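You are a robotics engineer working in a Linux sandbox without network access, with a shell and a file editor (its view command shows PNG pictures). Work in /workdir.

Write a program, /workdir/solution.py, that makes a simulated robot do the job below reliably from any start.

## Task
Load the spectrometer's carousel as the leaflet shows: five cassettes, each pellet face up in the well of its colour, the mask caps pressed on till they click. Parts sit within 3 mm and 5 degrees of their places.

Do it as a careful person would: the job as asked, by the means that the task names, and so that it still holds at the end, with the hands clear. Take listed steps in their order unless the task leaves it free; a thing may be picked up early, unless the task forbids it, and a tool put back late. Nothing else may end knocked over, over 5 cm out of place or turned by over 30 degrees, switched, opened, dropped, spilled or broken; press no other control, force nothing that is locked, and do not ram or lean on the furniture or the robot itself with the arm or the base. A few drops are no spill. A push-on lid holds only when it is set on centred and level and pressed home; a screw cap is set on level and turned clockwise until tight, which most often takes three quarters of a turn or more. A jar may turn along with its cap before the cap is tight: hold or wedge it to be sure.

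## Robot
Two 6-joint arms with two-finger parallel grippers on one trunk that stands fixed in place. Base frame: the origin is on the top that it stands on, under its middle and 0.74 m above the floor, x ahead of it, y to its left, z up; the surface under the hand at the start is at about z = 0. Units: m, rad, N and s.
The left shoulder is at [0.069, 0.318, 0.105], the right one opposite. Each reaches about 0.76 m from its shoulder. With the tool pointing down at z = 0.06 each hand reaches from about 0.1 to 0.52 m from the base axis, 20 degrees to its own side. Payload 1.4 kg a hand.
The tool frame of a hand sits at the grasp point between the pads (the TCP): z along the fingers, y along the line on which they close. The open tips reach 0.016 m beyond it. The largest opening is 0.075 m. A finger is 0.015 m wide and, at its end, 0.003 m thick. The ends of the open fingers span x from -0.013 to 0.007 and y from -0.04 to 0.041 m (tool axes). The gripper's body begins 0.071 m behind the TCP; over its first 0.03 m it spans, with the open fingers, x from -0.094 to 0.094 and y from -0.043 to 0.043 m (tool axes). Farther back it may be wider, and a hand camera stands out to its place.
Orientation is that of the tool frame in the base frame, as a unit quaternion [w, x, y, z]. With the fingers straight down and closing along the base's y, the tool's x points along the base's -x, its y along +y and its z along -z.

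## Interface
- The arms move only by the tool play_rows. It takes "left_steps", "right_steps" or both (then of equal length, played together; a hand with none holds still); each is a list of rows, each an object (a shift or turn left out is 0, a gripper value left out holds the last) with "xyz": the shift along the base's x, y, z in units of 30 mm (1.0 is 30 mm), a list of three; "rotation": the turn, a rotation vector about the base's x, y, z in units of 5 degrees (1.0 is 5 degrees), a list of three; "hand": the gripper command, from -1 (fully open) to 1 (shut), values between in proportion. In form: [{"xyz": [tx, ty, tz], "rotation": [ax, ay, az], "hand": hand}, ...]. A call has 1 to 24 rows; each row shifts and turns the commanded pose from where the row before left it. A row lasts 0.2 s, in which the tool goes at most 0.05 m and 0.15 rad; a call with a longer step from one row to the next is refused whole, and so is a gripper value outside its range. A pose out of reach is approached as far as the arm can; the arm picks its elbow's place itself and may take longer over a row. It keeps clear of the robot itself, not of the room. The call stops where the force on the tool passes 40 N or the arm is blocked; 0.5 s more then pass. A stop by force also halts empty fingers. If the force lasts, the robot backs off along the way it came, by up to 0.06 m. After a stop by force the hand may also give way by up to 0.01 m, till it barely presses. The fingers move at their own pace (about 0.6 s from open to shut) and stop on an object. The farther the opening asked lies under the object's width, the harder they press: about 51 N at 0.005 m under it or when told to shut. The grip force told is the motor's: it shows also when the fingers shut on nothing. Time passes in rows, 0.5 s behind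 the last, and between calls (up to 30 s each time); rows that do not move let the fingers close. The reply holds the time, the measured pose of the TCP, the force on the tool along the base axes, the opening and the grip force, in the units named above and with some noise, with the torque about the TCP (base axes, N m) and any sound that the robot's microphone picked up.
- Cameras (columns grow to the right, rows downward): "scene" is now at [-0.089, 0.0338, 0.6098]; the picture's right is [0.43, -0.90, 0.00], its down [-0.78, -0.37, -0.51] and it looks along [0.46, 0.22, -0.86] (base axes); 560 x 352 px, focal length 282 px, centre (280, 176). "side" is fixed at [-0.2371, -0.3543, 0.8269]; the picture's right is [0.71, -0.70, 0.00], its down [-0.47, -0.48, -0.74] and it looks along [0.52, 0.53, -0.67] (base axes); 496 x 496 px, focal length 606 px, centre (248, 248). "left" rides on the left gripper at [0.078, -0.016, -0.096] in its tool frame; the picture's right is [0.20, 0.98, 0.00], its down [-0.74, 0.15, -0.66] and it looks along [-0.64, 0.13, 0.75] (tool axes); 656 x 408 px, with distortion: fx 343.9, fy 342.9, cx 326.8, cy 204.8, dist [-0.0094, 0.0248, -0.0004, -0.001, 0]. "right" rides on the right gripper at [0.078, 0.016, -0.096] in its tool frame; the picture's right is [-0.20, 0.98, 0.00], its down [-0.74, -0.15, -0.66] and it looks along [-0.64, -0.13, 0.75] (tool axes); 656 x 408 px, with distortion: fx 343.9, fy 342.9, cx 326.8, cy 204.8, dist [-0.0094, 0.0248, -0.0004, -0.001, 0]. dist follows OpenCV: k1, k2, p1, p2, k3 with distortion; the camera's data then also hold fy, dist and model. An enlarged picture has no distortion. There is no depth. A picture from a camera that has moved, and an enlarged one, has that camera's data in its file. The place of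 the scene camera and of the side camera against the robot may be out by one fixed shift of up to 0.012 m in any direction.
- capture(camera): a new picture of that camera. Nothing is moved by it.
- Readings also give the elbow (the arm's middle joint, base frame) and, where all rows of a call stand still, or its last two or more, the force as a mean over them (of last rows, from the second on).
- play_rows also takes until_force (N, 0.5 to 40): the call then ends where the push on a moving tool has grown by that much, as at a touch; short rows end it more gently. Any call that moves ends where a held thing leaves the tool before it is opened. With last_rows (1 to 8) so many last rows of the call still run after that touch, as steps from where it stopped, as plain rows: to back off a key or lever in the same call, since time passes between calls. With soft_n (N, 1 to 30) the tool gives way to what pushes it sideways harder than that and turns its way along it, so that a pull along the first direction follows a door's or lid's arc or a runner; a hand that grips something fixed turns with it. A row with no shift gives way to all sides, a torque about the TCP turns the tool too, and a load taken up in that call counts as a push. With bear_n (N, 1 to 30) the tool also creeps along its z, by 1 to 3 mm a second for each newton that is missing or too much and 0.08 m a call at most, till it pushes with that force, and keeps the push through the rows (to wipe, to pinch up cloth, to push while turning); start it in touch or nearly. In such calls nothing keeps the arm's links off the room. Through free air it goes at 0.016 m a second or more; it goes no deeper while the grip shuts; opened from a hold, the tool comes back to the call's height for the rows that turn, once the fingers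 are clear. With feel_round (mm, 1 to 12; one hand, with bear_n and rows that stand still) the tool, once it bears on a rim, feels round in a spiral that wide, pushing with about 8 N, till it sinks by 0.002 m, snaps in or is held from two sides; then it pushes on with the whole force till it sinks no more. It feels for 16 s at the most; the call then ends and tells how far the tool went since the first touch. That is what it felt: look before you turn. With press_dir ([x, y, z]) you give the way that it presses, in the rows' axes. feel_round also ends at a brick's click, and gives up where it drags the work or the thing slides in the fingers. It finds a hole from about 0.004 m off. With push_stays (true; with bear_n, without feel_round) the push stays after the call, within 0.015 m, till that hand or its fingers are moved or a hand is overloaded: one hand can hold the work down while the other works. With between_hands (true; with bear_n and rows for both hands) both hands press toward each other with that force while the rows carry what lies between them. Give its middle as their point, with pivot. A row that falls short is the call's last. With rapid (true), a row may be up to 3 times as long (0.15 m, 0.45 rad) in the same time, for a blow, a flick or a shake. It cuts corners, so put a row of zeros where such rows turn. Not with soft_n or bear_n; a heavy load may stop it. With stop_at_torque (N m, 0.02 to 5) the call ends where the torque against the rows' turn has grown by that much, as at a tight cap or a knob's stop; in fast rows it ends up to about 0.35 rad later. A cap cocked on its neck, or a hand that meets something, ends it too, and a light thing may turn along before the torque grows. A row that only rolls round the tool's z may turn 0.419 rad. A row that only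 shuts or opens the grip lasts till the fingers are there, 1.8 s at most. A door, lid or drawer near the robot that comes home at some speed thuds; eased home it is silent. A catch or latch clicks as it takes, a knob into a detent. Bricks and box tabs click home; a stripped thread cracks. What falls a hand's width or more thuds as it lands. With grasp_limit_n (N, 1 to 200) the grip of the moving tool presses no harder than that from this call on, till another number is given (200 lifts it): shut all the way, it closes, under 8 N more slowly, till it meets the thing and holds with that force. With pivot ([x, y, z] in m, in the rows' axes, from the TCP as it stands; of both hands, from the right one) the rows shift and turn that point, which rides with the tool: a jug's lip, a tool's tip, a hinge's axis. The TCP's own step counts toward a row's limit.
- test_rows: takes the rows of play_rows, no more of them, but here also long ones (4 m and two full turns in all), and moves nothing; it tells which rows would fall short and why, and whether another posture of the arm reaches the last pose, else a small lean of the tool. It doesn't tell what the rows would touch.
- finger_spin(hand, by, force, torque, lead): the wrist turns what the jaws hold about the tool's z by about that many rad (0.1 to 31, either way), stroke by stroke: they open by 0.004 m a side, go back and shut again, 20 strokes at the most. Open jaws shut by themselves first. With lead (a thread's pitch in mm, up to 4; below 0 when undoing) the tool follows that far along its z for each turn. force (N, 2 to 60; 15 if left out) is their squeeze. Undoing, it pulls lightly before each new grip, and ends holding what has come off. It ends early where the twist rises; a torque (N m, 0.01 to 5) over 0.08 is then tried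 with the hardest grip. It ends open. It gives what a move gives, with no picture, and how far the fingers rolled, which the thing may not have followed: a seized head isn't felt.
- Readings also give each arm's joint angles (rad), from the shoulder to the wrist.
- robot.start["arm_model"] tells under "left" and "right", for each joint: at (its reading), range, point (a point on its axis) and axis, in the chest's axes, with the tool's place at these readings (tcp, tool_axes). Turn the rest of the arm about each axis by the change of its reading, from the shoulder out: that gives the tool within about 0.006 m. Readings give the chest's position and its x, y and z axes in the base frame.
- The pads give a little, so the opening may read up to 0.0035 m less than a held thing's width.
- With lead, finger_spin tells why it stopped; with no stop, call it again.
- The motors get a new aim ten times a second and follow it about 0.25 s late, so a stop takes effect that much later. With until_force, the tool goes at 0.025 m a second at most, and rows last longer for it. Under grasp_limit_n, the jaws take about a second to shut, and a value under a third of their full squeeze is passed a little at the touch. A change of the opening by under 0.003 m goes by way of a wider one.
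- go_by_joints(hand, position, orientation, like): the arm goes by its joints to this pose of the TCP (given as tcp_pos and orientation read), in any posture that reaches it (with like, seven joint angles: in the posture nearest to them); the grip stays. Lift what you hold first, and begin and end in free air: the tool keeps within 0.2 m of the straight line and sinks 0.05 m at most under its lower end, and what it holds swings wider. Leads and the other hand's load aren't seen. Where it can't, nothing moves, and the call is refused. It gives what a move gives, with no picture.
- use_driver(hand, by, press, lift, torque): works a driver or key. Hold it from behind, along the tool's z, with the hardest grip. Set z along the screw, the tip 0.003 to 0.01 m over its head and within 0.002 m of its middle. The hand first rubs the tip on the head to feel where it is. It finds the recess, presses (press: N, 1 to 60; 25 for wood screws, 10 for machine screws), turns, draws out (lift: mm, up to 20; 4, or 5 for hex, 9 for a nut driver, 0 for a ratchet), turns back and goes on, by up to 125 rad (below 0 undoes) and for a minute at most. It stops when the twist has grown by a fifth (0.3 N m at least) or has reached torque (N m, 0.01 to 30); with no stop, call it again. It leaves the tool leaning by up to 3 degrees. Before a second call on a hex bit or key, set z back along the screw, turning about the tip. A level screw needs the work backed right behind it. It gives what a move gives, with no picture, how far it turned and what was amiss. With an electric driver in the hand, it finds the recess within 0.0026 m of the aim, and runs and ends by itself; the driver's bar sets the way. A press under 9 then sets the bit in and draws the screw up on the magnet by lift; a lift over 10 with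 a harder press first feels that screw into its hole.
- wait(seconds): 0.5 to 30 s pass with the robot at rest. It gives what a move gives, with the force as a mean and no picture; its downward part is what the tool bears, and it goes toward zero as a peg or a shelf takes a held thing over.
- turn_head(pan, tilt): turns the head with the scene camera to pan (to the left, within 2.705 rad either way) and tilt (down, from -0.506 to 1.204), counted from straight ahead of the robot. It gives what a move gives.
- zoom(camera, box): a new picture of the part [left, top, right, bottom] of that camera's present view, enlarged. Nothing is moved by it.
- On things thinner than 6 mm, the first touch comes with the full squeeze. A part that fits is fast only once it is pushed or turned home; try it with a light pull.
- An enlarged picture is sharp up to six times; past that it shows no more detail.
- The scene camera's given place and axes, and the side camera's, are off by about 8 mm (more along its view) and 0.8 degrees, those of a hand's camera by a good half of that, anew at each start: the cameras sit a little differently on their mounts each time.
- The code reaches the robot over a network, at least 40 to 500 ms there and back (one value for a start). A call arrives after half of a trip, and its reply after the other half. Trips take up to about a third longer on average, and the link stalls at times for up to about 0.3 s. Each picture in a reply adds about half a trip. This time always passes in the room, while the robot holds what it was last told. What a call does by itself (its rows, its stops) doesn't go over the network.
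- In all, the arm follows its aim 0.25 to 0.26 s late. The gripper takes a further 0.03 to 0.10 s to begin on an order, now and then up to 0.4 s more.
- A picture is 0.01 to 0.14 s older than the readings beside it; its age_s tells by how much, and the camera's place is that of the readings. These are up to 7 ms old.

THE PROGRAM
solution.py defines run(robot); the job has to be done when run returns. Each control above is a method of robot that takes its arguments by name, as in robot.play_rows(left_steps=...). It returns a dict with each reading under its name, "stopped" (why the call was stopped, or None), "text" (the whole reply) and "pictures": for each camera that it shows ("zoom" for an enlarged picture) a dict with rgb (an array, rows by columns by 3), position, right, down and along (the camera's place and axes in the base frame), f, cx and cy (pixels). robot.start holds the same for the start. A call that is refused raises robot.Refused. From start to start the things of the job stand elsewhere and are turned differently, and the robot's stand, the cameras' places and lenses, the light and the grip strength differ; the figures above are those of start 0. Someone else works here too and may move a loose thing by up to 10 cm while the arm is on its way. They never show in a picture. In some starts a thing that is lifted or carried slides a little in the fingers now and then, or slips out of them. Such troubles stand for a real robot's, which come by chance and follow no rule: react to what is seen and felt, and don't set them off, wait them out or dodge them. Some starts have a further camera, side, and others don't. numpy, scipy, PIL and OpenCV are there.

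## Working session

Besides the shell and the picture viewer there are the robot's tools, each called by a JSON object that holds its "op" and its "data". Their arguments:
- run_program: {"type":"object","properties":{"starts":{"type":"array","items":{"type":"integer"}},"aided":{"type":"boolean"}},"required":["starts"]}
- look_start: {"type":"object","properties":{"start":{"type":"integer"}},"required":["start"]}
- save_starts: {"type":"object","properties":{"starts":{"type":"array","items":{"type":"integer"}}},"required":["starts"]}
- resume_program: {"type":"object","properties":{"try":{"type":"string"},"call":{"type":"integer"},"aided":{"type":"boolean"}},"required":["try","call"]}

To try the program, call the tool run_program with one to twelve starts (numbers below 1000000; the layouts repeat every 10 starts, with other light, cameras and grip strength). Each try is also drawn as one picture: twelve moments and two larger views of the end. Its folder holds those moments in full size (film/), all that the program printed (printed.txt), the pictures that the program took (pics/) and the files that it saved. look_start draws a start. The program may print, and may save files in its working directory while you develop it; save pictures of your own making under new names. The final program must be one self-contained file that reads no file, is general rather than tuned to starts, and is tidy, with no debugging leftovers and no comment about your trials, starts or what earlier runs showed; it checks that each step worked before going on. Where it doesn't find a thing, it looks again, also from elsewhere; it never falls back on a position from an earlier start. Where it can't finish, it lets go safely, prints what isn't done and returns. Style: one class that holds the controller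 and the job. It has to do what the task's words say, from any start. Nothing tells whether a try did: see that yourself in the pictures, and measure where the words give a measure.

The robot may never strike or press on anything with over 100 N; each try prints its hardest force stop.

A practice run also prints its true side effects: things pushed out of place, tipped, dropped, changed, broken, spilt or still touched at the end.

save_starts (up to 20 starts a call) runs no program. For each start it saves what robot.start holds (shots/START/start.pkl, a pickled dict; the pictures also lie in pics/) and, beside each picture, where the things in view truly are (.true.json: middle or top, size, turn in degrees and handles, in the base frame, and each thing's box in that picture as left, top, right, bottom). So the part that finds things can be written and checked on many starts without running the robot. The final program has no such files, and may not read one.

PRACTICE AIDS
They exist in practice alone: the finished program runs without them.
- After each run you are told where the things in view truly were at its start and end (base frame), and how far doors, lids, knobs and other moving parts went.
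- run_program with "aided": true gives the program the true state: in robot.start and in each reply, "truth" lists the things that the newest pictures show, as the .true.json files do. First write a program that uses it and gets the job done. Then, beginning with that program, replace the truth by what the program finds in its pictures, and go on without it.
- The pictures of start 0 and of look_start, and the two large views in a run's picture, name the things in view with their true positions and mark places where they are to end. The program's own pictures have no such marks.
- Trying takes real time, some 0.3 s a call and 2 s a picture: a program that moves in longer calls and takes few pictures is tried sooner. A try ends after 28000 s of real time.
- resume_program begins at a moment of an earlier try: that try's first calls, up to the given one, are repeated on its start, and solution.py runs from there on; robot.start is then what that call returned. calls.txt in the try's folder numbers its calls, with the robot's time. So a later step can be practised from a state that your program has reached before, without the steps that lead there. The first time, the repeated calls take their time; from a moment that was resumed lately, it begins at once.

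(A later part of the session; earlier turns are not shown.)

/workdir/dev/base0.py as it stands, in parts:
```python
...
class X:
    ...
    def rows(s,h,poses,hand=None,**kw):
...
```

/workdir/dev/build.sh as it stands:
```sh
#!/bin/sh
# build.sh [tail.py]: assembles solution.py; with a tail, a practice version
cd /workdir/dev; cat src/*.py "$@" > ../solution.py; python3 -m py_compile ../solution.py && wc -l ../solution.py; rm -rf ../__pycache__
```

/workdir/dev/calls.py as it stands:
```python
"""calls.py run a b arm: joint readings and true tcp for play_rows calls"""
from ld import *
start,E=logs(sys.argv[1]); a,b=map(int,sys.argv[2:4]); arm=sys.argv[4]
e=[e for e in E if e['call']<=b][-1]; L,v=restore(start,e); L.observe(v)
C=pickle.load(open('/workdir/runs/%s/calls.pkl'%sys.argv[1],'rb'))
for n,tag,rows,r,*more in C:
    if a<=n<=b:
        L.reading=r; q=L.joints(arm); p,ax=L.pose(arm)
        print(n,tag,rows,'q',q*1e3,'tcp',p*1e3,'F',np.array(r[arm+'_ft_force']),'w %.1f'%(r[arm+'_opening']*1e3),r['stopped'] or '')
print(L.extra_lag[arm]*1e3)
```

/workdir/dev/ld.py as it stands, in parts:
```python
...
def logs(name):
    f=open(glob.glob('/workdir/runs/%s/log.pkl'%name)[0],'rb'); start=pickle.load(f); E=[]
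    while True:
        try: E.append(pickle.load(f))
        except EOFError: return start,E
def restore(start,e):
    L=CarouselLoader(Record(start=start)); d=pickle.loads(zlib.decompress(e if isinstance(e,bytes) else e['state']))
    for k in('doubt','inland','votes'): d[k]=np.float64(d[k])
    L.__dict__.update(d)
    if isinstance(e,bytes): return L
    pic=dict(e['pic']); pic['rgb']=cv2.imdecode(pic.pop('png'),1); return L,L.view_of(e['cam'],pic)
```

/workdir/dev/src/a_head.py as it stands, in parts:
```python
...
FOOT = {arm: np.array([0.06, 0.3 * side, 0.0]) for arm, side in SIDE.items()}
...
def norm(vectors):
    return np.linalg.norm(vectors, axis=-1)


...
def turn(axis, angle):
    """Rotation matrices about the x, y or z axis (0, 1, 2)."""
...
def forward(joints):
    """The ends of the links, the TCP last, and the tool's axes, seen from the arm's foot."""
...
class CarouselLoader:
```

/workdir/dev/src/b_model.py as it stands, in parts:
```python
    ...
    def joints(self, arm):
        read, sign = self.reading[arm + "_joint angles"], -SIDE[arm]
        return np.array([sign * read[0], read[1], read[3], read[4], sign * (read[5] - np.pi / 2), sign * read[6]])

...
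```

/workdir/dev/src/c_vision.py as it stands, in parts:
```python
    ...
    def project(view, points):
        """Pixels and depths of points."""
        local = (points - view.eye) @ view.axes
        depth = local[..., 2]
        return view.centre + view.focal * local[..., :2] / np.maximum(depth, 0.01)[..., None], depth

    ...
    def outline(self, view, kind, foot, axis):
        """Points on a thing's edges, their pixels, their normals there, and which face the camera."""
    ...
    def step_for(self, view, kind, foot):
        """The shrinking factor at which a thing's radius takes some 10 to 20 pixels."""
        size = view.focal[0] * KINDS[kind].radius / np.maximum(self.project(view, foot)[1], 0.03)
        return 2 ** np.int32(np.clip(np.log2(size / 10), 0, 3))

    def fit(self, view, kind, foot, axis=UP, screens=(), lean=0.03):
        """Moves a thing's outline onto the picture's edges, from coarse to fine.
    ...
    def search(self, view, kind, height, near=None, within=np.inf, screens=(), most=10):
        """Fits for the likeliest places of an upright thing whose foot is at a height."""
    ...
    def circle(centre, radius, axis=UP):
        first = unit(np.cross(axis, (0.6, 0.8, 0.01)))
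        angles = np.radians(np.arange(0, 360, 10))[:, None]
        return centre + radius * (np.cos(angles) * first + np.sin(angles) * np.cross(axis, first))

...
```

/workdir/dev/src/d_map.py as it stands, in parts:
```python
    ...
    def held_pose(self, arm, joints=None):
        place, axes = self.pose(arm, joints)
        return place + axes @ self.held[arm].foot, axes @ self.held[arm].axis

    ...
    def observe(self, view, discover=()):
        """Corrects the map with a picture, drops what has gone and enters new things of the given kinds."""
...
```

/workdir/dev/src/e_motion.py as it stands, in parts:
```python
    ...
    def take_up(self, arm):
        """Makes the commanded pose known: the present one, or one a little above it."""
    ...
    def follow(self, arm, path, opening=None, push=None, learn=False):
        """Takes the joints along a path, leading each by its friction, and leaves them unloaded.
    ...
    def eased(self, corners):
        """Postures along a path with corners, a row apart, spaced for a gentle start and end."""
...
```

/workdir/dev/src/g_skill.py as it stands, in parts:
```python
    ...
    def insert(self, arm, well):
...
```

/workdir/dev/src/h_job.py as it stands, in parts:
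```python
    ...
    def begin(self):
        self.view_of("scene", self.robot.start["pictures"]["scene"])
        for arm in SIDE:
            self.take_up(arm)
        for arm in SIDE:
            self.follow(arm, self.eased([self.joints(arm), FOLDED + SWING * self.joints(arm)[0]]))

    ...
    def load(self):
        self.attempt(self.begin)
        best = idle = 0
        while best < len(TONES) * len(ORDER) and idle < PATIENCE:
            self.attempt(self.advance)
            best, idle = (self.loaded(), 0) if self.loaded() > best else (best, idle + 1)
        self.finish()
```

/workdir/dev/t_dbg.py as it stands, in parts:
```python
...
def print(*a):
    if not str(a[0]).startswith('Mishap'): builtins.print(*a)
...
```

View /tmp/a.png

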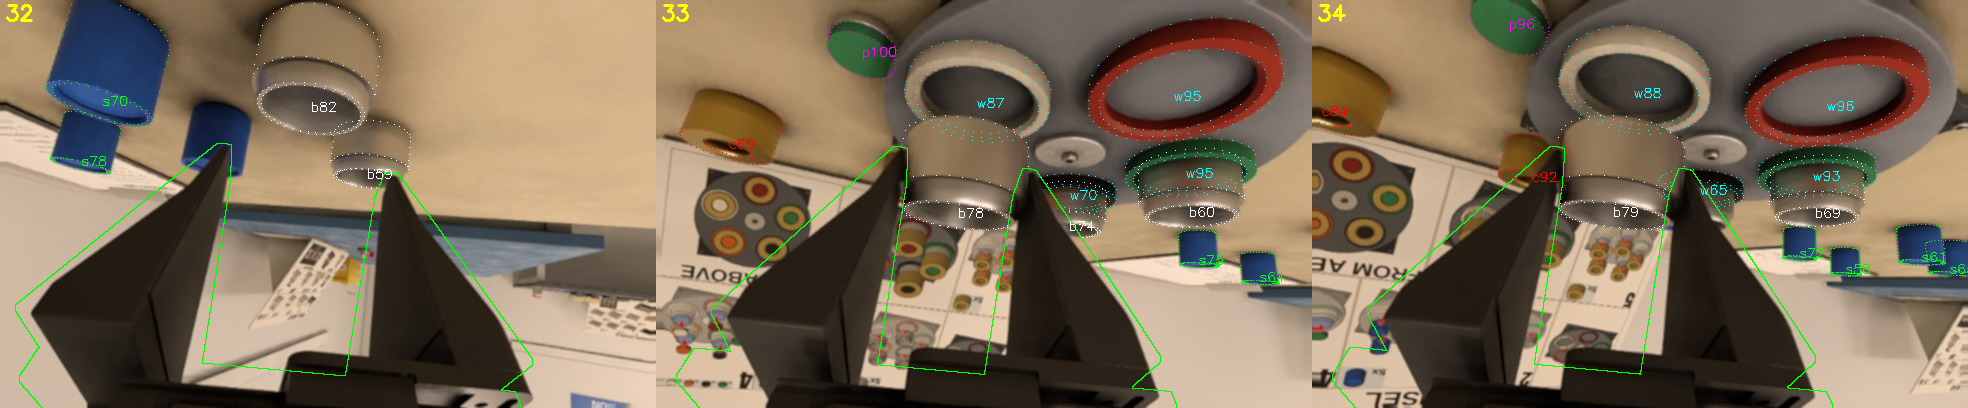

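```bash
cd /workdir/dev; export OMP_NUM_THREADS=1 OPENBLAS_NUM_THREADS=1; cat > /tmp/el.py <<'E'
import pickle,glob,numpy as np,sys
np.set_printoptions(linewidth=220,suppress=True,precision=0)
for d in sorted(glob.glob('/workdir/runs/014_*')):
    C=pickle.load(open(d+'/calls.pkl','rb')); arm='right' if d[-1] in '59' else 'left'; out=[]; n3=0
    for a,b in zip(C,C[1:]):
        if b[2]==3 and b[0]==a[0]+1:
            e0,e1=a[3][arm+'_joint angles'][3],b[3][arm+'_joint angles'][3]; n3+=1
            if abs(e1-e0)>.008: out.append('%d:%.2f%+d'%(b[0],e0,(e1-e0)*1e3))
    print(d[-2:],n3,' '.join(out[:28]))
E
python3 /tmp/el.py; cat > hs.py <<'E'
"""hs.py run: held-part estimates against the truth, relative to the well"""
import re,glob,numpy as np,sys
np.set_printoptions(linewidth=220,suppress=True,precision=1)
V=lambda s:np.array(s.split(),float); rows=[]
for d in sorted(glob.glob('/workdir/runs/%s_*'%sys.argv[1])):
    lean=0
    for l in open(d+'/trace.txt'):
        if m:=re.search(r'PICK .* lean (\S+)',l): lean=float(m[1])
        if m:=re.search(r'INSERT (\w+)',l): kind=m[1]
        if m:=re.search(r'hold dfoot \[(.*?)\] daxis \[(.*?)\] at \[(.*?)\](.*)',l):
            df,da=V(m[1]),V(m[2]); t=re.search(r'tilt (\d+)',m[4])
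            rows.append((kind,np.linalg.norm(df),np.linalg.norm(da)))
            if np.linalg.norm(df)>1.8 or np.linalg.norm(da)>3: print(d[-2:],l.split(']')[0],kind,'lean',lean,'dfoot',df,'daxis',da,t and t[1])
for k in('body','support','pellet','cap'):
    r=np.array([x[1:] for x in rows if x[0]==k]); print(k,len(r),np.percentile(r,[50,90],axis=0).ravel())
E
python3 hs.py 014
```

```text
10 161 85:2.09+12 129:2.15+28 278:1.04+10 564:2.48+30
11 141 112:1.72+24 126:0.62+18 153:0.32-26 154:0.29+21 155:0.31+37 156:0.35-8 164:0.29-10 173:0.74+14 174:0.75+9 175:0.76+23 176:0.78+14 219:0.54+25 221:0.57+16 222:0.59+19 223:0.61+19 225:0.56+34 226:0.59+33 227:0.62+28 228:0.65+36 229:0.69+10 248:1.03+8 272:0.98+16 296:0.94+10 318:0.49+35 319:0.53+37 320:0.56+35 321:0.60+21 324:0.48+43
12 215 109:1.66+11 207:0.44-40 208:0.40-47 209:0.35-48 210:0.30-32 211:0.27+38 213:0.39+22 214:0.41+15 221:1.90+9 289:0.71-20 321:0.66-33 361:0.45-75 362:0.37-36 364:0.34+27 365:0.37+10 457:0.77+13 469:0.58-40 471:0.56-16 751:0.76-10 754:0.74-23 755:0.71-18
13 197 131:2.07+13 141:0.48+49 142:0.53+55 143:0.59+33 144:0.62+19 146:0.45+16 147:0.47+35 148:0.50+16 150:0.52+27 187:2.49+17 403:0.96-10 429:0.34-42 430:0.29+25 431:0.32-50 432:0.27+66 433:0.33-66 567:1.46-8 605:1.32-9
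14 113 136:2.20+13 161:2.22+11 202:0.52+30 203:0.55+28 204:0.57+39 205:0.61+24 207:0.46+32 208:0.49+16 209:0.51+37 210:0.54+17 211:0.56+15 243:2.26+16 321:0.45+61 323:0.56+18 324:0.58+28 325:0.61+9 327:0.44+30 328:0.47+39 329:0.51+17 330:0.53+26 331:0.55+24 383:0.83+17 384:0.85+25 403:0.96+9 404:0.96+12
15 30 
16 129 159:2.21+13 256:0.95+12 257:0.96+24 261:0.94+16 262:0.96+14 263:0.97+23 264:0.99+13 265:1.01+21 324:1.02+30 325:1.05+9 326:1.06+14 327:1.07+28 328:1.10+16 347:1.29+8 348:1.30+12 349:1.31+12 350:1.32+9 375:0.95+10 377:0.97+18 378:0.99+12 414:1.02+25 415:1.04+10 437:0.91-9 439:0.90+22 449:2.06+12
17 103 62:1.69+16 84:1.85+16 188:0.50+23 190:0.49+42 191:0.54+21 336:0.70+11
18 29 64:1.79+14 243:0.80-21 247:0.69-13
19 81 64:1.37+18 110:1.63+18 138:1.98+17 163:2.02+19
11 [135 v26 body lean 0.6 dfoot [-1.5  0.5 -0.9] daxis [ 0.2  0.  -0.1] 1
12 [151 v33 body lean 0.6 dfoot [ 2.9 -0.3 -2.8] daxis [-0.4  0.   0.3] 1
12 [570 v89 pellet lean 0.5 dfoot [ 2.2  0.3 -1.2] daxis [-0.8 -0.   0.5] 0
13 [210 v41 body lean 0.3 dfoot [ 2.5 -0.1 -1.3] daxis [-0.1  0.   0. ] 0
13 [438 v71 pellet lean 0.5 dfoot [-1.  -1.1 -1.3] daxis [ 7.7 -0.  -3.5] 1
13 [611 v89 cap lean 0.3 dfoot [-0.9 -0.9 -3.2] daxis [-0.5  0.   0.1] None
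14 [336 v60 support lean 0.6 dfoot [ 7.4  0.3 -7.2] daxis [ 0.  0. -0.] 2
14 [349 v61 support lean 0.6 dfoot [ 2.  -1.  -1.9] daxis [ 0.2 -0.  -0.1] 1
17 [316 v50 support lean 0.3 dfoot [ 0.5 -0.3 -1.9] daxis [ 1.  -0.  -0.3] 0
body 51 [0.6 0.2 1.1 0.5]
support 48 [0.5 0.2 1.1 0.4]
pellet 20 [0.4 0.7 0.9 1.7]
cap 15 [0.9 0.5 1.3 0.7]
```

```bash
cd /workdir/dev; export OMP_NUM_THREADS=1 OPENBLAS_NUM_THREADS=1; cat > /tmp/fk.py <<'E'
import sys; sys.path.insert(0,'/workdir/dev')
from ld import *
np.set_printoptions(precision=2)
for d in ['014_start11','014_start12','014_start13','014_start16']:
    C=pickle.load(open('/workdir/runs/'+d+'/calls.pkl','rb')); start=pickle.load(open('/workdir/runs/'+d+'/log.pkl','rb')); L=CarouselLoader(Record(start=start)); arm='left'; R=[]
    for c in C:
        L.reading=c[3]; q=L.joints(arm); p,ax=forward(q); e=np.array(c[3][arm+'_tcp_pos'])-FOOT[arm]-p[-1]
        rv=Rotation.from_matrix(Rotation.from_quat(np.roll(c[3][arm+'_orientation'],-1)).as_matrix()@ax.T).as_rotvec()
        R.append(np.r_[q[2],turn(2,-q[0])@e*1e3,turn(2,-q[0])@rv*1e3])
    R=np.array(R)
    for lo,hi in((0,.7),(.7,1.3),(1.3,2),(2,3)):
        m=(R[:,0]>lo)&(R[:,0]<=hi); print(d,lo,m.sum(),R[m,1:].mean(0),R[m,1:].std(0))
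E
python3 /tmp/fk.py; grep -E "^(13[5-9]|14[0-2])\b" ../runs/014_start13/calls.txt | cut -c1-420
```

```text
014_start11 0 70 [ 0.03  0.05  0.05  0.04 -0.07  0.1 ] [0.19 0.4  0.51 0.85 1.46 1.11]
014_start11 0.7 135 [ 0.03  0.01  0.07  0.01 -0.22 -0.07] [0.2  0.34 0.42 0.85 1.36 1.08]
014_start11 1.3 126 [-0.01  0.03  0.    0.12  0.06 -0.11] [0.24 0.28 0.28 0.88 1.28 1.12]
014_start11 2 30 [ 0.01 -0.04  0.06 -0.17  0.23 -0.16] [0.25 0.19 0.21 1.01 1.22 1.17]
014_start12 0 66 [ 0.04  0.05  0.02  0.13 -0.24  0.07] [0.17 0.4  0.42 0.8  1.24 1.16]
014_start12 0.7 154 [-0.01  0.06 -0.04  0.04  0.03  0.06] [0.2  0.31 0.35 0.94 1.34 1.07]
014_start12 1.3 240 [ 0.01  0.04  0.05  0.08 -0.14  0.02] [0.25 0.26 0.29 0.97 1.29 1.16]
014_start12 2 111 [ 0.01 -0.04  0.01 -0.07  0.09 -0.18] [0.25 0.21 0.24 0.96 1.22 1.13]
014_start13 0 27 [-0.06 -0.12 -0.11 -0.32  0.65  0.25] [0.24 0.32 0.44 0.75 1.44 0.87]
014_start13 0.7 48 [ 0.01  0.01 -0.03  0.11 -0.06  0.21] [0.2  0.34 0.35 1.14 1.29 1.32]
014_start13 1.3 156 [-0.01 -0.    0.04  0.01  0.07  0.04] [0.23 0.21 0.27 0.95 1.23 1.22]
014_start13 2 268 [-0.01 -0.    0.03 -0.01 -0.12  0.02] [0.23 0.19 0.24 0.97 1.3  1.24]
014_start16 0 4 [ 0.15  0.19  0.45 -0.28 -0.14  0.23] [0.14 0.23 0.51 0.57 0.81 0.68]
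014_start16 0.7 120 [-0.04  0.   -0.02  0.06  0.25  0.14] [0.2  0.35 0.36 0.9  1.17 1.21]
014_start16 1.3 129 [-0.03 -0.05 -0.03  0.02  0.39  0.04] [0.2  0.25 0.26 0.83 1.2  1.23]
014_start16 2 99 [-0.01 -0.03  0.02 -0.19  0.03  0.06] [0.24 0.22 0.28 0.92 1.23 0.98]
135 273.6 s play_rows
136 273.7 s capture
137 275.1 s test_rows
138 280.4 s play_rows
139 280.6 s capture
140 284.4 s play_rows
141 285.7 s play_rows
142 287.2 s play_rows
```

```bash
cd /workdir/dev; cat > t_e1.py <<'E'

np.set_printoptions(precision=0,suppress=True,linewidth=200)
def run(robot):
    L=CarouselLoader(robot); L.begin(); arm='left'
    def post(e,h=0.0):
        q=np.array([-.75,0,e,0,0,0.]); 
        for s in np.arange(-.5,1.5,.005):
            q[1]=s; q[3]=np.pi-.5-s-e
            if forward(q)[0][-1,2]<.14: return q.copy()
    def test(tag):
        out=[]
        for d in ([0,-.01,0,-.02,0,0],[0,-.01,0,.02,0,0],[0,.01,0,-.02,0,0],[0,.01,0,.02,0,0]):
            q=L.joints(arm); L.follow(arm,[q+d]); out.append((L.joints(arm)-q-d)[1:4]*1e3)
        print(tag,*out)
    for e in (1.0,.8,.6,.45):
        g=post(e); L.follow(arm,L.eased([L.joints(arm),g])); print('arrive',e,(L.joints(arm)-g)*1e3); test(' plain ')
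        L.take_up(arm); test(' synced')
    for e0 in (.3,.25):
        L.follow(arm,L.eased([L.joints(arm),post(e0)])); print('arrive',e0,(L.joints(arm)-post(e0))*1e3)
        g=post(1.0); L.follow(arm,L.eased([L.joints(arm),g])); print('arrive',1.0,(L.joints(arm)-g)*1e3); test(' plain ')
E
./build.sh t_e1.py
```

```text
1516 ../solution.py
```

{"op": "run_program", "data": {"starts": [13], "aided": true}}

```text
start 13: the program ran to its end; ended at 89 s after 62 calls; force stops 0; side effects: none; picture: runs/015_start13/film.png
truly, at the start (base frame, m): cassette body middle [0.194, 0.365, 0.016], turned -26.0 degrees; pellet support middle [0.441, 0.525, 0.02], turned -146.0 degrees; red ore pellet middle [0.422, -0.185, 0.006], turned 162.0 degrees; cassette body middle [0.448, 0.783, 0.016], turned -156.0 degrees; pellet support middle [0.161, 0.725, 0.02], turned 68.0 degrees; white ore pellet middle [0.218, -0.112, 0.006], turned 110.0 degrees; cassette body middle [0.135, 0.606, 0.016], turned 175.0 degrees; pellet support middle [0.223, 0.591, 0.02], turned 104.0 degrees; orange ore pellet middle [0.259, 0.141, 0.006], turned 3.0 degrees; cassette body middle [0.417, 0.676, 0.016], turned -33.0 degrees; pellet support middle [0.455, 0.345, 0.02], turned -125.0 degrees; black ore pellet middle [0.282, 0.038, 0.006], turned 122.0 degrees; cassette body middle [0.304, 0.731, 0.016], turned 36.0 degrees; pellet support middle [0.265, 0.518, 0.02], turned 138.0 degrees; green ore pellet middle [0.416, -0.116, 0.006], turned -11.0 degrees; mask cap middle [0.133, -0.086, 0.015], turned -51.0 degrees
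truly, at the end (base frame, m): cassette body middle [0.194, 0.365, 0.016], turned -26.0 degrees; pellet support middle [0.441, 0.525, 0.02], turned -146.0 degrees; red ore pellet middle [0.422, -0.185, 0.006], turned 162.0 degrees; cassette body middle [0.448, 0.783, 0.016], turned -156.0 degrees; pellet support middle [0.161, 0.725, 0.02], turned 68.0 degrees; white ore pellet middle [0.218, -0.112, 0.006], turned 110.0 degrees; cassette body middle [0.135, 0.606, 0.016], turned 175.0 degrees; pellet support middle [0.223, 0.591, 0.02], turned 104.0 degrees; orange ore pellet middle [0.259, 0.141, 0.006], turned 3.0 degrees; cassette body middle [0.417, 0.676, 0.016], turned -33.0 degrees; pellet support middle [0.455, 0.345, 0.02], turned -125.0 degrees; black ore pellet middle [0.282, 0.038, 0.006], turned 122.0 degrees; cassette body middle [0.304, 0.731, 0.016], turned 36.0 degrees; pellet support middle [0.265, 0.518, 0.02], turned 138.0 degrees; green ore pellet middle [0.416, -0.116, 0.006], turned -11.0 degrees; mask cap middle [0.133, -0.086, 0.015], turned -51.0 degrees
arrive 1.0 [  1.   3.   7.   1.   2. -10.]
 plain  [10.  0. -1.] [10.  0. -4.] [2. 2. 1.] [ 0.  0. -6.]
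 synced [9. 0. 2.] [ -1.  10. -11.] [-6.  2.  3.] [-3.  0. -6.]
arrive 0.8 [  1.  12. -13.   9.   2.  -7.]
 plain  [ 8. -2. 13.] [ 5.  0. -5.] [0. 2. 3.] [ 8. -3.  6.]
 synced [8. 2. 6.] [ 6.  8. -3.] [-10.   6.  -2.] [-10.   5. -12.]
arrive 0.6 [ 3. -7. 21. -7. -0. -3.]
 plain  [ 10. -14.  12.] [ -6.  14. -15.] [-6.  9.  1.] [-5.  0. -8.]
 synced [11. 12.  6.] [ 5.  9. -3.] [-5.  1.  1.] [ 9. -1. 10.]
arrive 0.45 [  3.  37. -24.  25.  -0.  -3.]
 plain  [  1. -14.   4.] [-25.  52. -13.] [18. 12. -1.] [ -1. -27.  10.]
 synced [-14.  45. -19.] [-11. -16.   5.] [ 49. -36.  27.] [ 37. -14.  25.]
arrive 0.3 [  1. -45.  35. -16.  -0.  -2.]
arrive 1.0 [  3.   8. -33.   1.  -0.  -2.]
 plain  [-1.  3. -2.] [ 5.  0. -8.] [-6.  7.  1.] [-5.  0. -6.]
arrive 0.25 [ 1.  3. 21. -2. -0. -0.]
arrive 1.0 [ 3.  6. -9. 10.  2. -2.]
 plain  [10.  0. 11.] [ 5.  6. -1.] [-7.  1.  1.] [-4.  2. -6.]
```

```bash
cd /workdir/runs; cat > /workdir/dev/f.sh <<'E'
#!/bin/sh
# f.sh run_start first last [width]: trace lines of these calls
awk -v a=$2 -v b=$3 '{n=substr($1,2)+0; if(n>=a&&n<=b)print}' /workdir/runs/$1/trace.txt | grep -v -E "lookouts|look (left|right) seen [0-9]+ new \[\] lost \[\]" | cut -c1-${4:-150}
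E
chmod +x /workdir/dev/f.sh; f=/workdir/dev/f.sh; $f 014_start14 331 352; echo; $f 014_start13 205 222; echo;  $f 014_start10 205 245; cd /workdir/dev;  python3 tv.py 014_start14 60 61; cp /tmp/a.png /tmp/a1.png; python3 tv.py 014_start10 40; python3 -c "
import cv2,numpy as np
cv2.imwrite('/tmp/a.png',np.hstack([cv2.imread('/tmp/a1.png'),cv2.imread('/tmp/a.png')]))"
```

```text
[331 v59]   settle [-1.9 -4.4 -8.4] -> [ -5.   -0.5 -10.2] in 5
[333 v59]   held w 37.5 foot err [-10.   -0.   -5.8]
[333 v59] INSERT support white well[308.4 170.1]
[336 v60]   hold dfoot [ 7.4  0.3 -7.2] daxis [ 0.  0. -0.] at [294.3 176.2  94. ] truth[286. 176.  95.] tilt 2
[342 v60]   settle [-4.8  0.6 -3.5] -> [-1.4  0.1 -0.5] in 5
[343 v60]   entered [-0.8 -0.4 23. ] (mouth 28)
[345 v60]   seated [ 3.5 -1.3 13.4] snap False F [1.4, 0.8, 1.8] truth[302. 169.  60.] tilt 2
[345 v60] RECOVER RuntimeError: the support didn't go in
[346 v60] INSERT support white well[308.4 170.1]
[349 v61]   hold dfoot [ 2.  -1.  -1.9] daxis [ 0.2 -0.  -0.1] at [302.6 168.6  94.9] truth[297. 169.  95.] tilt 1

[205 v40]   settle [3.  1.5 0.5] -> [-0.  -0.9 -0.4] in 3
[207 v40]   held w 51.2 foot err [-0.9  0.  -0.2]
[207 v40] INSERT body red well[246.2 296.6]
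[210 v41]   hold dfoot [ 2.5 -0.1 -1.3] daxis [-0.1  0.   0. ] at [244.5 295.6 113.5] truth[243. 299. 114.] tilt 0
[212 v41]   settle [ 0.2 -0.7 -0.3] -> [-0.1 -0.4 -0. ] in 1
[213 v41]   entered [-0.9 -0.5  2.4] (mouth 8)
[214 v41]   seated [-0.7 -0.7  1.7] snap False F [-1.4, 0.5, -1.0] truth[245. 300.  40.] tilt 1
[218 v42]   check off [ 0.1 -0.1] lean [ 0.1 -0.2] q 0.99 truth[245. 300.  38.] tilt 0
[218 v42] PICK left support[265.6 515.1] cost 0.0 lean 0.30 open 53 q [ 48.  -1. 123.  38.  -1.  -2.]
[221 v43]   sight [-0.   0.1  0. ] q 0.83 truth[265. 518.  20.] tilt 0

[205 v38]   sight [-0.  -0.3  0. ] q 0.94 truth[281. 769.  20.] tilt 0
[207 v38]   settle [2.3 1.6 1.2] -> [ 0.1  0.3 -1.6] in 1
[208 v38]   settle [ 0.5 -0.2 -1. ] -> [ 0.5 -0.2 -1. ] in 0
[210 v38]   held w 37.8 foot err [-0.9  0.  -0.9]
[210 v38] INSERT support white well[292.3 239.2]
[213 v39]   hold dfoot [-0.4  0.  -0.3] daxis [ 0.3  0.  -0.1] at [292.6 240.4  98.8] truth[293. 235.  99.] tilt 1
[215 v39]   settle [ 1.3 -0.1  1.7] -> [-0.3  0.4 -0.1] in 1
[216 v39]   entered [-0.  -0.1 22.3] (mouth 28)
[218 v39]   seated [ 0.1 -0.6  2.2] snap False F [0.1, 1.1, 1.4] truth[293. 234.  48.] tilt 0
[222 v40]   check off [-0.8  0.4] lean [-0.3 -0.1] q 0.82 truth[293. 234.  46.] tilt 0
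[222 v40] RECOVER RuntimeError: the support in the white well doesn't sit right
[223 v40] PICK left support[291.4 239.5] cost 0.0 lean 0.30 open 53 q [-18. -17. 130.  46.  -2.   2.]
[226 v41]   sight [-0.1  0.1  0. ] q 0.90 truth[293. 234.  46.] tilt 0
[228 v41]   settle [ 3.3 -1.1  2.5] -> [ 0.6 -0.1  0.4] in 1
[231 v41]   settle [ 3.6 -1.   1.3] -> [ 0.  -0.3 -0.6] in 2
[233 v41]   held w 37.9 foot err [1.  0.  0.1]
[233 v41] INSERT support white well[292.3 239.1]
[236 v42]   hold dfoot [-0.8 -0.  -0.1] daxis [ 0.4  0.  -0.1] at [294.3 238.4  98.3] truth[296. 233.  98.] tilt 0
[240 v42]   settle [ 1.8 -1.4  2.2] -> [-0.3 -0.1 -0. ] in 3
[241 v42]   entered [-0.9  0.  22.6] (mouth 28)
[243 v42]   seated [ 0.3 -0.6  0.1] snap False F [-0.7, 0.7, 1.5] truth[294. 234.  46.] tilt 0
```

View /tmp/a.png

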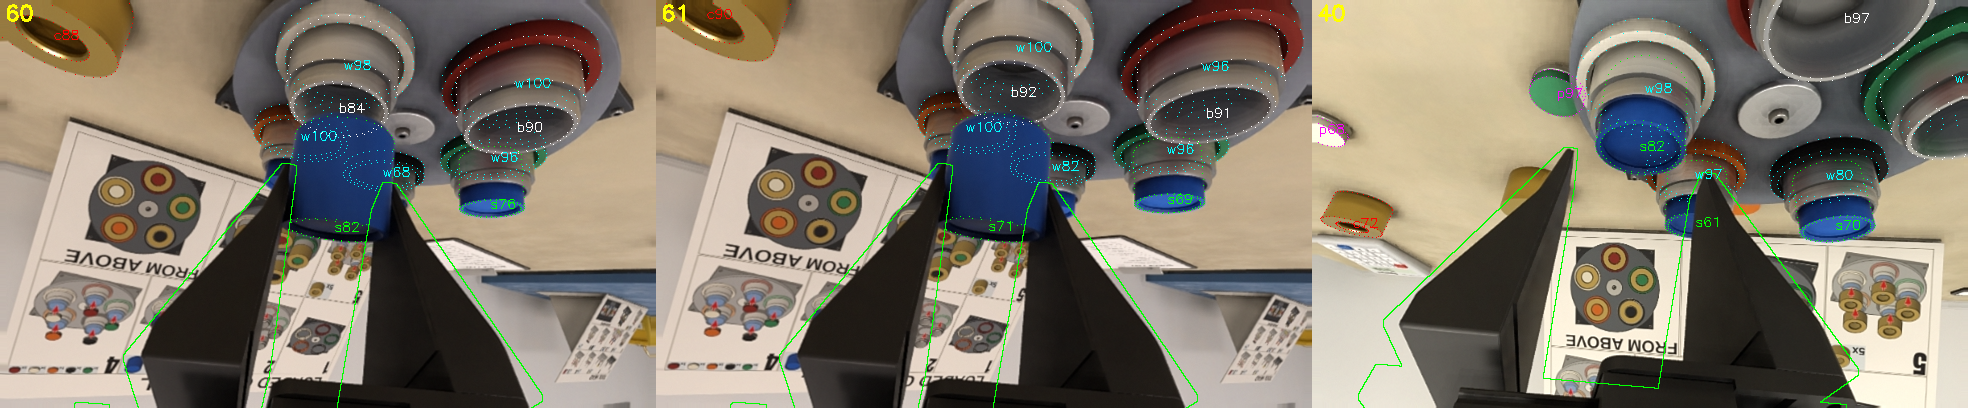

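```bash
cd /workdir/dev; export OMP_NUM_THREADS=1 OPENBLAS_NUM_THREADS=1; cat > /tmp/z.py <<'E'
import sys; sys.path.insert(0,'/workdir/dev')
from ld import *
ims=[]
for run,i in (('014_start12',33),('014_start13',41),('014_start11',26)):
    start,E=logs(run); L,v=restore(start,E[i-1]); L.observe(v); arm=v.camera; foot,axis=L.held_pose(arm); kind=L.held[arm].part.kind
    f=L.fit(v,kind,foot,axis,lean=.06); print((f.foot-foot)*1e3,f.quality,f.shown,np.sqrt(np.linalg.eigvalsh(f.spread))*1e3, L.step_for(v,kind,foot))
    k=4; im=cv2.resize(v.rgb[:,:,::-1].copy(),None,fx=k,fy=k,interpolation=cv2.INTER_CUBIC)
    for ft,ax,col in((foot,axis,(0,255,0)),(f.foot,f.axis,(0,0,255))):
        _,px,_,sh=L.outline(v,kind,ft,ax)
        for p in px[sh]: cv2.circle(im,tuple(np.int32((p+.5)*k)),2,col,-1)
    c=np.int32(L.project(v,foot+axis*.016)[0]*k); ims.append(im[max(0,c[1]-300):max(0,c[1]-300)+600,c[0]-320:c[0]+320])
cv2.imwrite('/tmp/a.png',np.hstack(ims))
E
python3 /tmp/z.py
```

```text
[-3.9  1.7  0.9] 0.7840909090909091 0.7586206896551724 [0.3 0.3 1.2] 4
[-2.7 -1.2  0.5] 0.8488372093023255 0.7413793103448276 [0.2 0.3 0.9] 4
[ 1.2 -0.1  1.6] 0.8571428571428571 0.7844827586206896 [0.3 0.3 1.1] 4
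```

View /tmp/a.png

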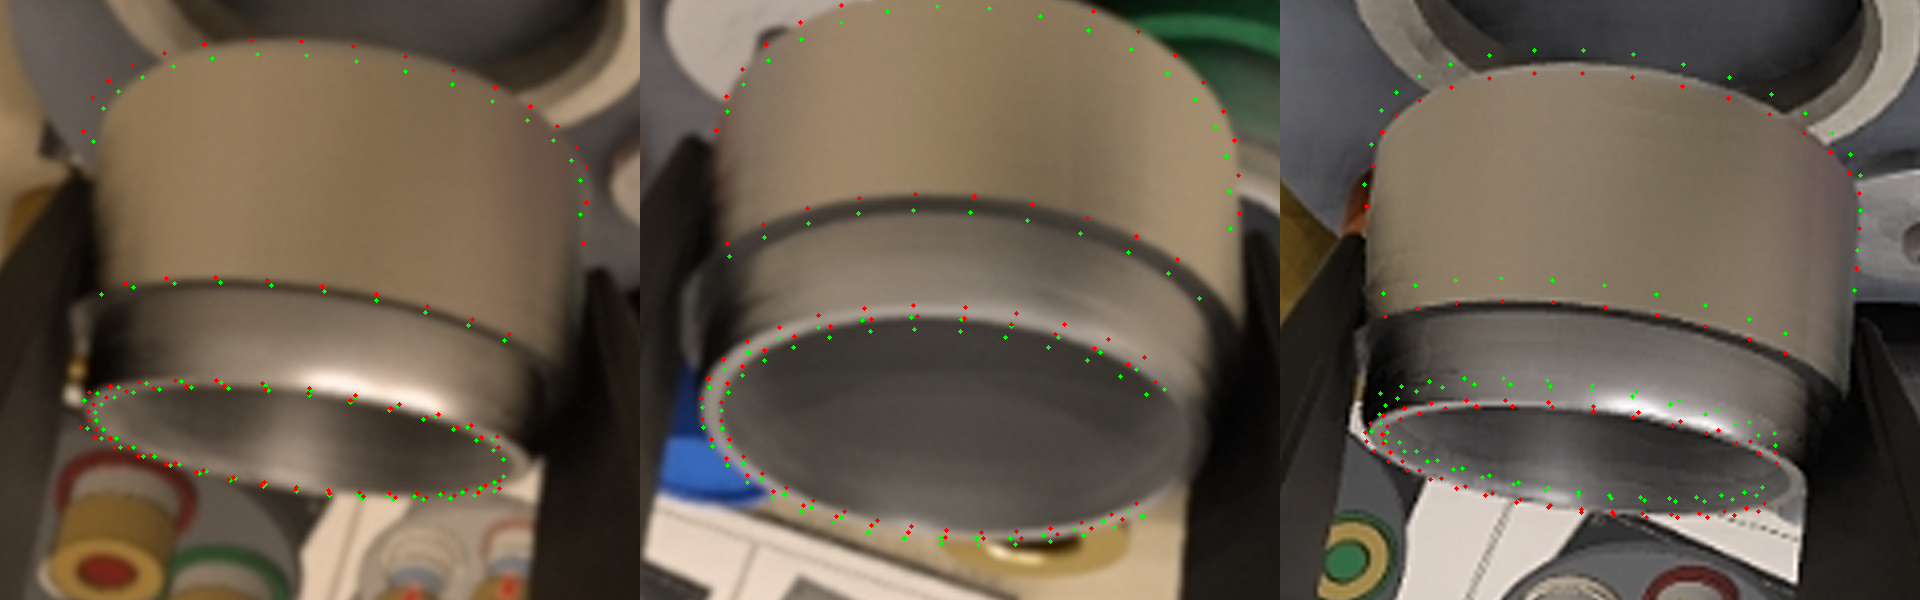

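```bash
cd /workdir/dev; ./f.sh 014_start16 395 432 | grep -v settle; echo; ./f.sh 014_start19 186 215 | grep -v settle;  ./f.sh 014_start19 330 345 | grep -v settle; python3 - <<'E'
import sys; sys.path.insert(0,'/workdir/dev')
from ld import *
for r,i in(('014_start16',64),('014_start19',36),('014_start19',83)):
    start,E=logs(r); print(r,i,[(np.array(t['centre'])*1e3,t['tilt']) for t in E[i-1]['truth'] if 'support' in t['name']])
print(E[-1]['truth'][0])
E
```

```text
[403 v63]    !! stopped in row 9 (left hand): the held thing left the tool; the commanded pose is now the measured one | []
[405 v63] RECOVER RuntimeError: the left arm stopped: stopped in row 9 (left hand): the held thing left the tool; the commanded pose is now the measur
[405 v63] EXPLORE ['support']
[408 v64]   look left seen 2 new ['support[520.7 472.5]'] lost [] missing []
[408 v64] PICK left support[520.7 472.5] cost 0.3 lean 0.30 open 53 q [ 19.  46.  58.  64.  -9. -30.]
[411 v65]   sight [0.2 0.6 0. ] q 0.99 truth[511. 469.  20.] tilt 0
[419 v65]   held w 37.8 foot err [-0.4  0.  -1.2]
[419 v65] INSERT support orange well[385.3 206.7]
[422 v66]   hold dfoot [-0.   0.1  0.2] daxis [-0.  0.  0.] at [382.1 208.2  94.8] truth[372. 205.  95.] tilt 1
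[425 v66]   entered [-0.3  0.1 23.7] (mouth 28)
[427 v66]   seated [0.1 0.  0.4] snap False F [-0.8, -0.1, 1.4] truth[375. 204.  46.] tilt 1
[431 v67]   check off [-0.4  0.8] lean [0.1 0.1] q 0.86 truth[375. 204.  46.] tilt 0
[431 v67] PICK left support[682.9 580.3] cost 5.4 lean 1.00 open 53 q [26. 59. 52. 15. 10.  7.] ASIDE

[186 v33]   seated [-0.9  1.2 -0.7] snap False F [2.6, 0.7, 2.0] truth[ 503. -191.   46.] tilt 0
[190 v34]   check off [-1.4 -0.2] lean [0.1 0. ] q 0.79 truth[ 503. -191.   46.] tilt 0
[190 v34] PICK right support[137.5  18.3] cost 0.0 lean 0.30 open 53 q [ 76.   6. 115.  39.  -4.   2.]
[193 v35]   sight [-0.1 -0.3  0. ] q 0.88 truth[139.  23.  20.] tilt 0
[198 v35]    !! stopped in row 9 (right hand): the held thing left the tool; the commanded pose is now the measured one | []
[200 v35] RECOVER RuntimeError: the right arm stopped: stopped in row 9 (right hand): the held thing left the tool; the commanded pose is now the meas
[200 v35] EXPLORE ['support']
[203 v36] EXPLORE ['support']
[207 v37] EXPLORE ['support']
[211 v38] EXPLORE ['support']
[211 v38] CALIBRATE left
[330 v56]   entered [-0.6 -0.6 21.4] (mouth 28)
[332 v56]   seated [-0.5 -0.6  0.3] snap False F [-2.1, -2.1, 0.6] truth[ 372. -170.   46.] tilt 1
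[336 v57]   check off [-0.6 -0. ] lean [-0.2 -0.1] q 0.81 truth[ 372. -170.   46.] tilt 0
[336 v57] RECOVER RuntimeError: the support in the green well doesn't sit right
[337 v57] PICK right support[ 371.9 -174.7] cost 0.1 lean 0.30 open 53 q [ 21.   6. 110.  45.  -4.   2.]
[340 v58]   sight [-0.  -0.1  0. ] q 0.85 truth[ 372. -170.   46.] tilt 0
014_start16 64 [(array([432., 261.,  46.]), 0), (array([288., 437.,  20.]), 0), (array([674., 576.,  20.]), 0), (array([395., 335.,  46.]), 0), (array([511., 469.,  20.]), 0)]
014_start19 36 [(array([219., 138.,  20.]), 0), (array([370., -86.,  20.]), 0), (array([ 503., -191.,   46.]), 0), (array([ 541., -131.,   20.]), 0), (array([97.,  9., 20.]), 90)]
014_start19 83 [(array([ 466., -264.,   46.]), 0), (array([ 445., -133.,   46.]), 0), (array([ 503., -191.,   46.]), 0), (array([ 372., -170.,   46.]), 0), (array([97.,  9., 20.]), 90)]
{'name': 'cassette body', 'centre': [0.503, -0.19, 0.038], 'size': [0.052, 0.052, 0.032], 'yaw': 173.0, 'tilt': 0, 'foot_top_z': [0.022, 0.054]}
```

```bash
cd /workdir/dev; ./f.sh 014_start18 100 160 190| grep -v -E "settle|entered|seated|check off|hold df|held w"; python3 calls.py 014_start18 128 141 left; python3 tv.py 014_start18 29 30 32
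```

```text
[106 v24] PICK left body[645.  242.8] cost 0.4 lean 0.40 open 66 q [-4. 60. 36. 55.  1. -3.]
[112 v26]   look left seen 2 new [] lost ['body[645.2 242.8]'] missing ['body']
[112 v26] RECOVER RuntimeError: a body isn't where it was
[112 v26] EXPLORE ['body']
[115 v27]   look left seen 5 new ['body[621.5 294.8]'] lost [] missing []
[115 v27] PICK left body[621.5 294.8] cost 0.4 lean 0.50 open 66 q [ 1. 43. 69. 33.  1. -3.]
[118 v28]   sight [-0.2 -0.5  0. ] q 0.90 truth[617. 302.  16.] tilt 0
[123 v28] INSERT body white well[304.5 162.5]
[137 v30] DRAG left body[764.1 472.4] cost 20.7 lean 1.15 open 0 q [  5.  76.  32.   5. -34.  68.] stroke [-23.  -32.8  -0. ] truth[758. 478.  16.] tilt 0
[139 v30]    !! stopped in row 23 (left hand): the arm was blocked (hand on something outside); the commanded pose is now the measured one | []
[141 v30] RECOVER RuntimeError: the left arm stopped: stopped in row 23 (left hand): the arm was blocked (hand on something outside); the commanded pose is now the measured one
[142 v30] DRAG left body[764.1 472.4] cost 21.2 lean 1.30 open 0 q [  4.  73.  47. -17. -37.  74.] stroke [-23.  -32.8  -0. ] truth[756. 479.  16.] tilt 0
[145 v31]   sight [0.6 0.2 0. ] q 0.86 truth[756. 479.  16.] tilt 0
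[152 v31]   dragged truth[753. 473.  16.] tilt 0
[152 v31] DRAG left body[748.6 449.6] cost 20.7 lean 1.10 open 0 q [  3.  68.  46.   3. -33.  66.] stroke [-23.8 -32.1  -0. ] truth[753. 473.  16.] tilt 0
[155 v32]   sight [13.2 18.3  0. ] q 0.85 truth[753. 473.  16.] tilt 0
[156 v32]    !! stopped in row 15 (left hand): the force on the tool passed its limit at 40 N (the readings are from after the stop); the commanded pose is now the measured one | []
[158 v32] RECOVER RuntimeError: the left arm stopped: stopped in row 15 (left hand): the force on the tool passed its limit at 40 N (the readings are from after the stop); the commanded pose
[159 v32] DRAG left body[761.8 467.9] cost 21.4 lean 1.30 open 0 q [  4.  72.  49. -18. -37.  74.] stroke [-23.1 -32.6  -0. ] truth[752. 473.  16.] tilt 0
128 insert 3 q [-520.  -419.  2440.   476.    24.8  -54. ] tcp [296.6 167.4  59.3] F [ 0.5  0.9 -0.3] w 50.8 
129 insert 3 q [-520.  -419.  2440.   476.    25.8  -52. ] tcp [296.6 167.3  59.3] F [ 0.6 -0.2  0.4] w 50.8 
130 insert 3 q [-524.  -419.  2440.   473.    24.8  -54. ] tcp [296.7 166.2  59.5] F [-0.1  0.7  0.1] w 50.8 
131 insert 3 q [-524.  -419.  2438.   473.    22.8  -54. ] tcp [297.3 166.2  60.2] F [2.  1.1 0. ] w 50.8 
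132 insert 7 q [-524.  -382.  2442.   466.    24.8  -54. ] tcp [296.4 166.5  51.1] F [-0.3  3.  -0.7] w 50.8 
133 insert 3 q [-524.  -384.  2443.   466.    24.8  -56. ] tcp [296.2 166.5  51.3] F [1.2 1.1 0. ] w 50.8 
134 insert 1 q [-524.  -384.  2442.   466.    24.8  -54. ] tcp [296.5 166.5  51.6] F [1.6 1.4 0.3] w 50.8 
135 insert 1 q [-524.  -384.  2442.   466.    24.8  -54. ] tcp [296.5 166.5  51.6] F [1.1 0.4 0.4] w 65.6 
136 insert 9 q [-522.  -400.  2337.   597.    24.8  -52. ] tcp [295.8 167.2  79.2] F [ 1.   2.1 -0.3] w 65.6 
139 drag 23 q [  86.  1251.   627.    73.  -595.2 1182. ] tcp [754.8 472.8  63. ] F [-9.2 -2.1 -1.8] w 0.1 stopped in row 23 (left hand): the arm was blocked (hand on something outside); the commanded pose is now the measured one
[[ 0.   0.   0.   0.   0.   0. ]
 [ 0.  -0.6  0.  -4.3  2.1  0. ]
 [ 0.   1.4  0.  11.2  2.8  0. ]]
```

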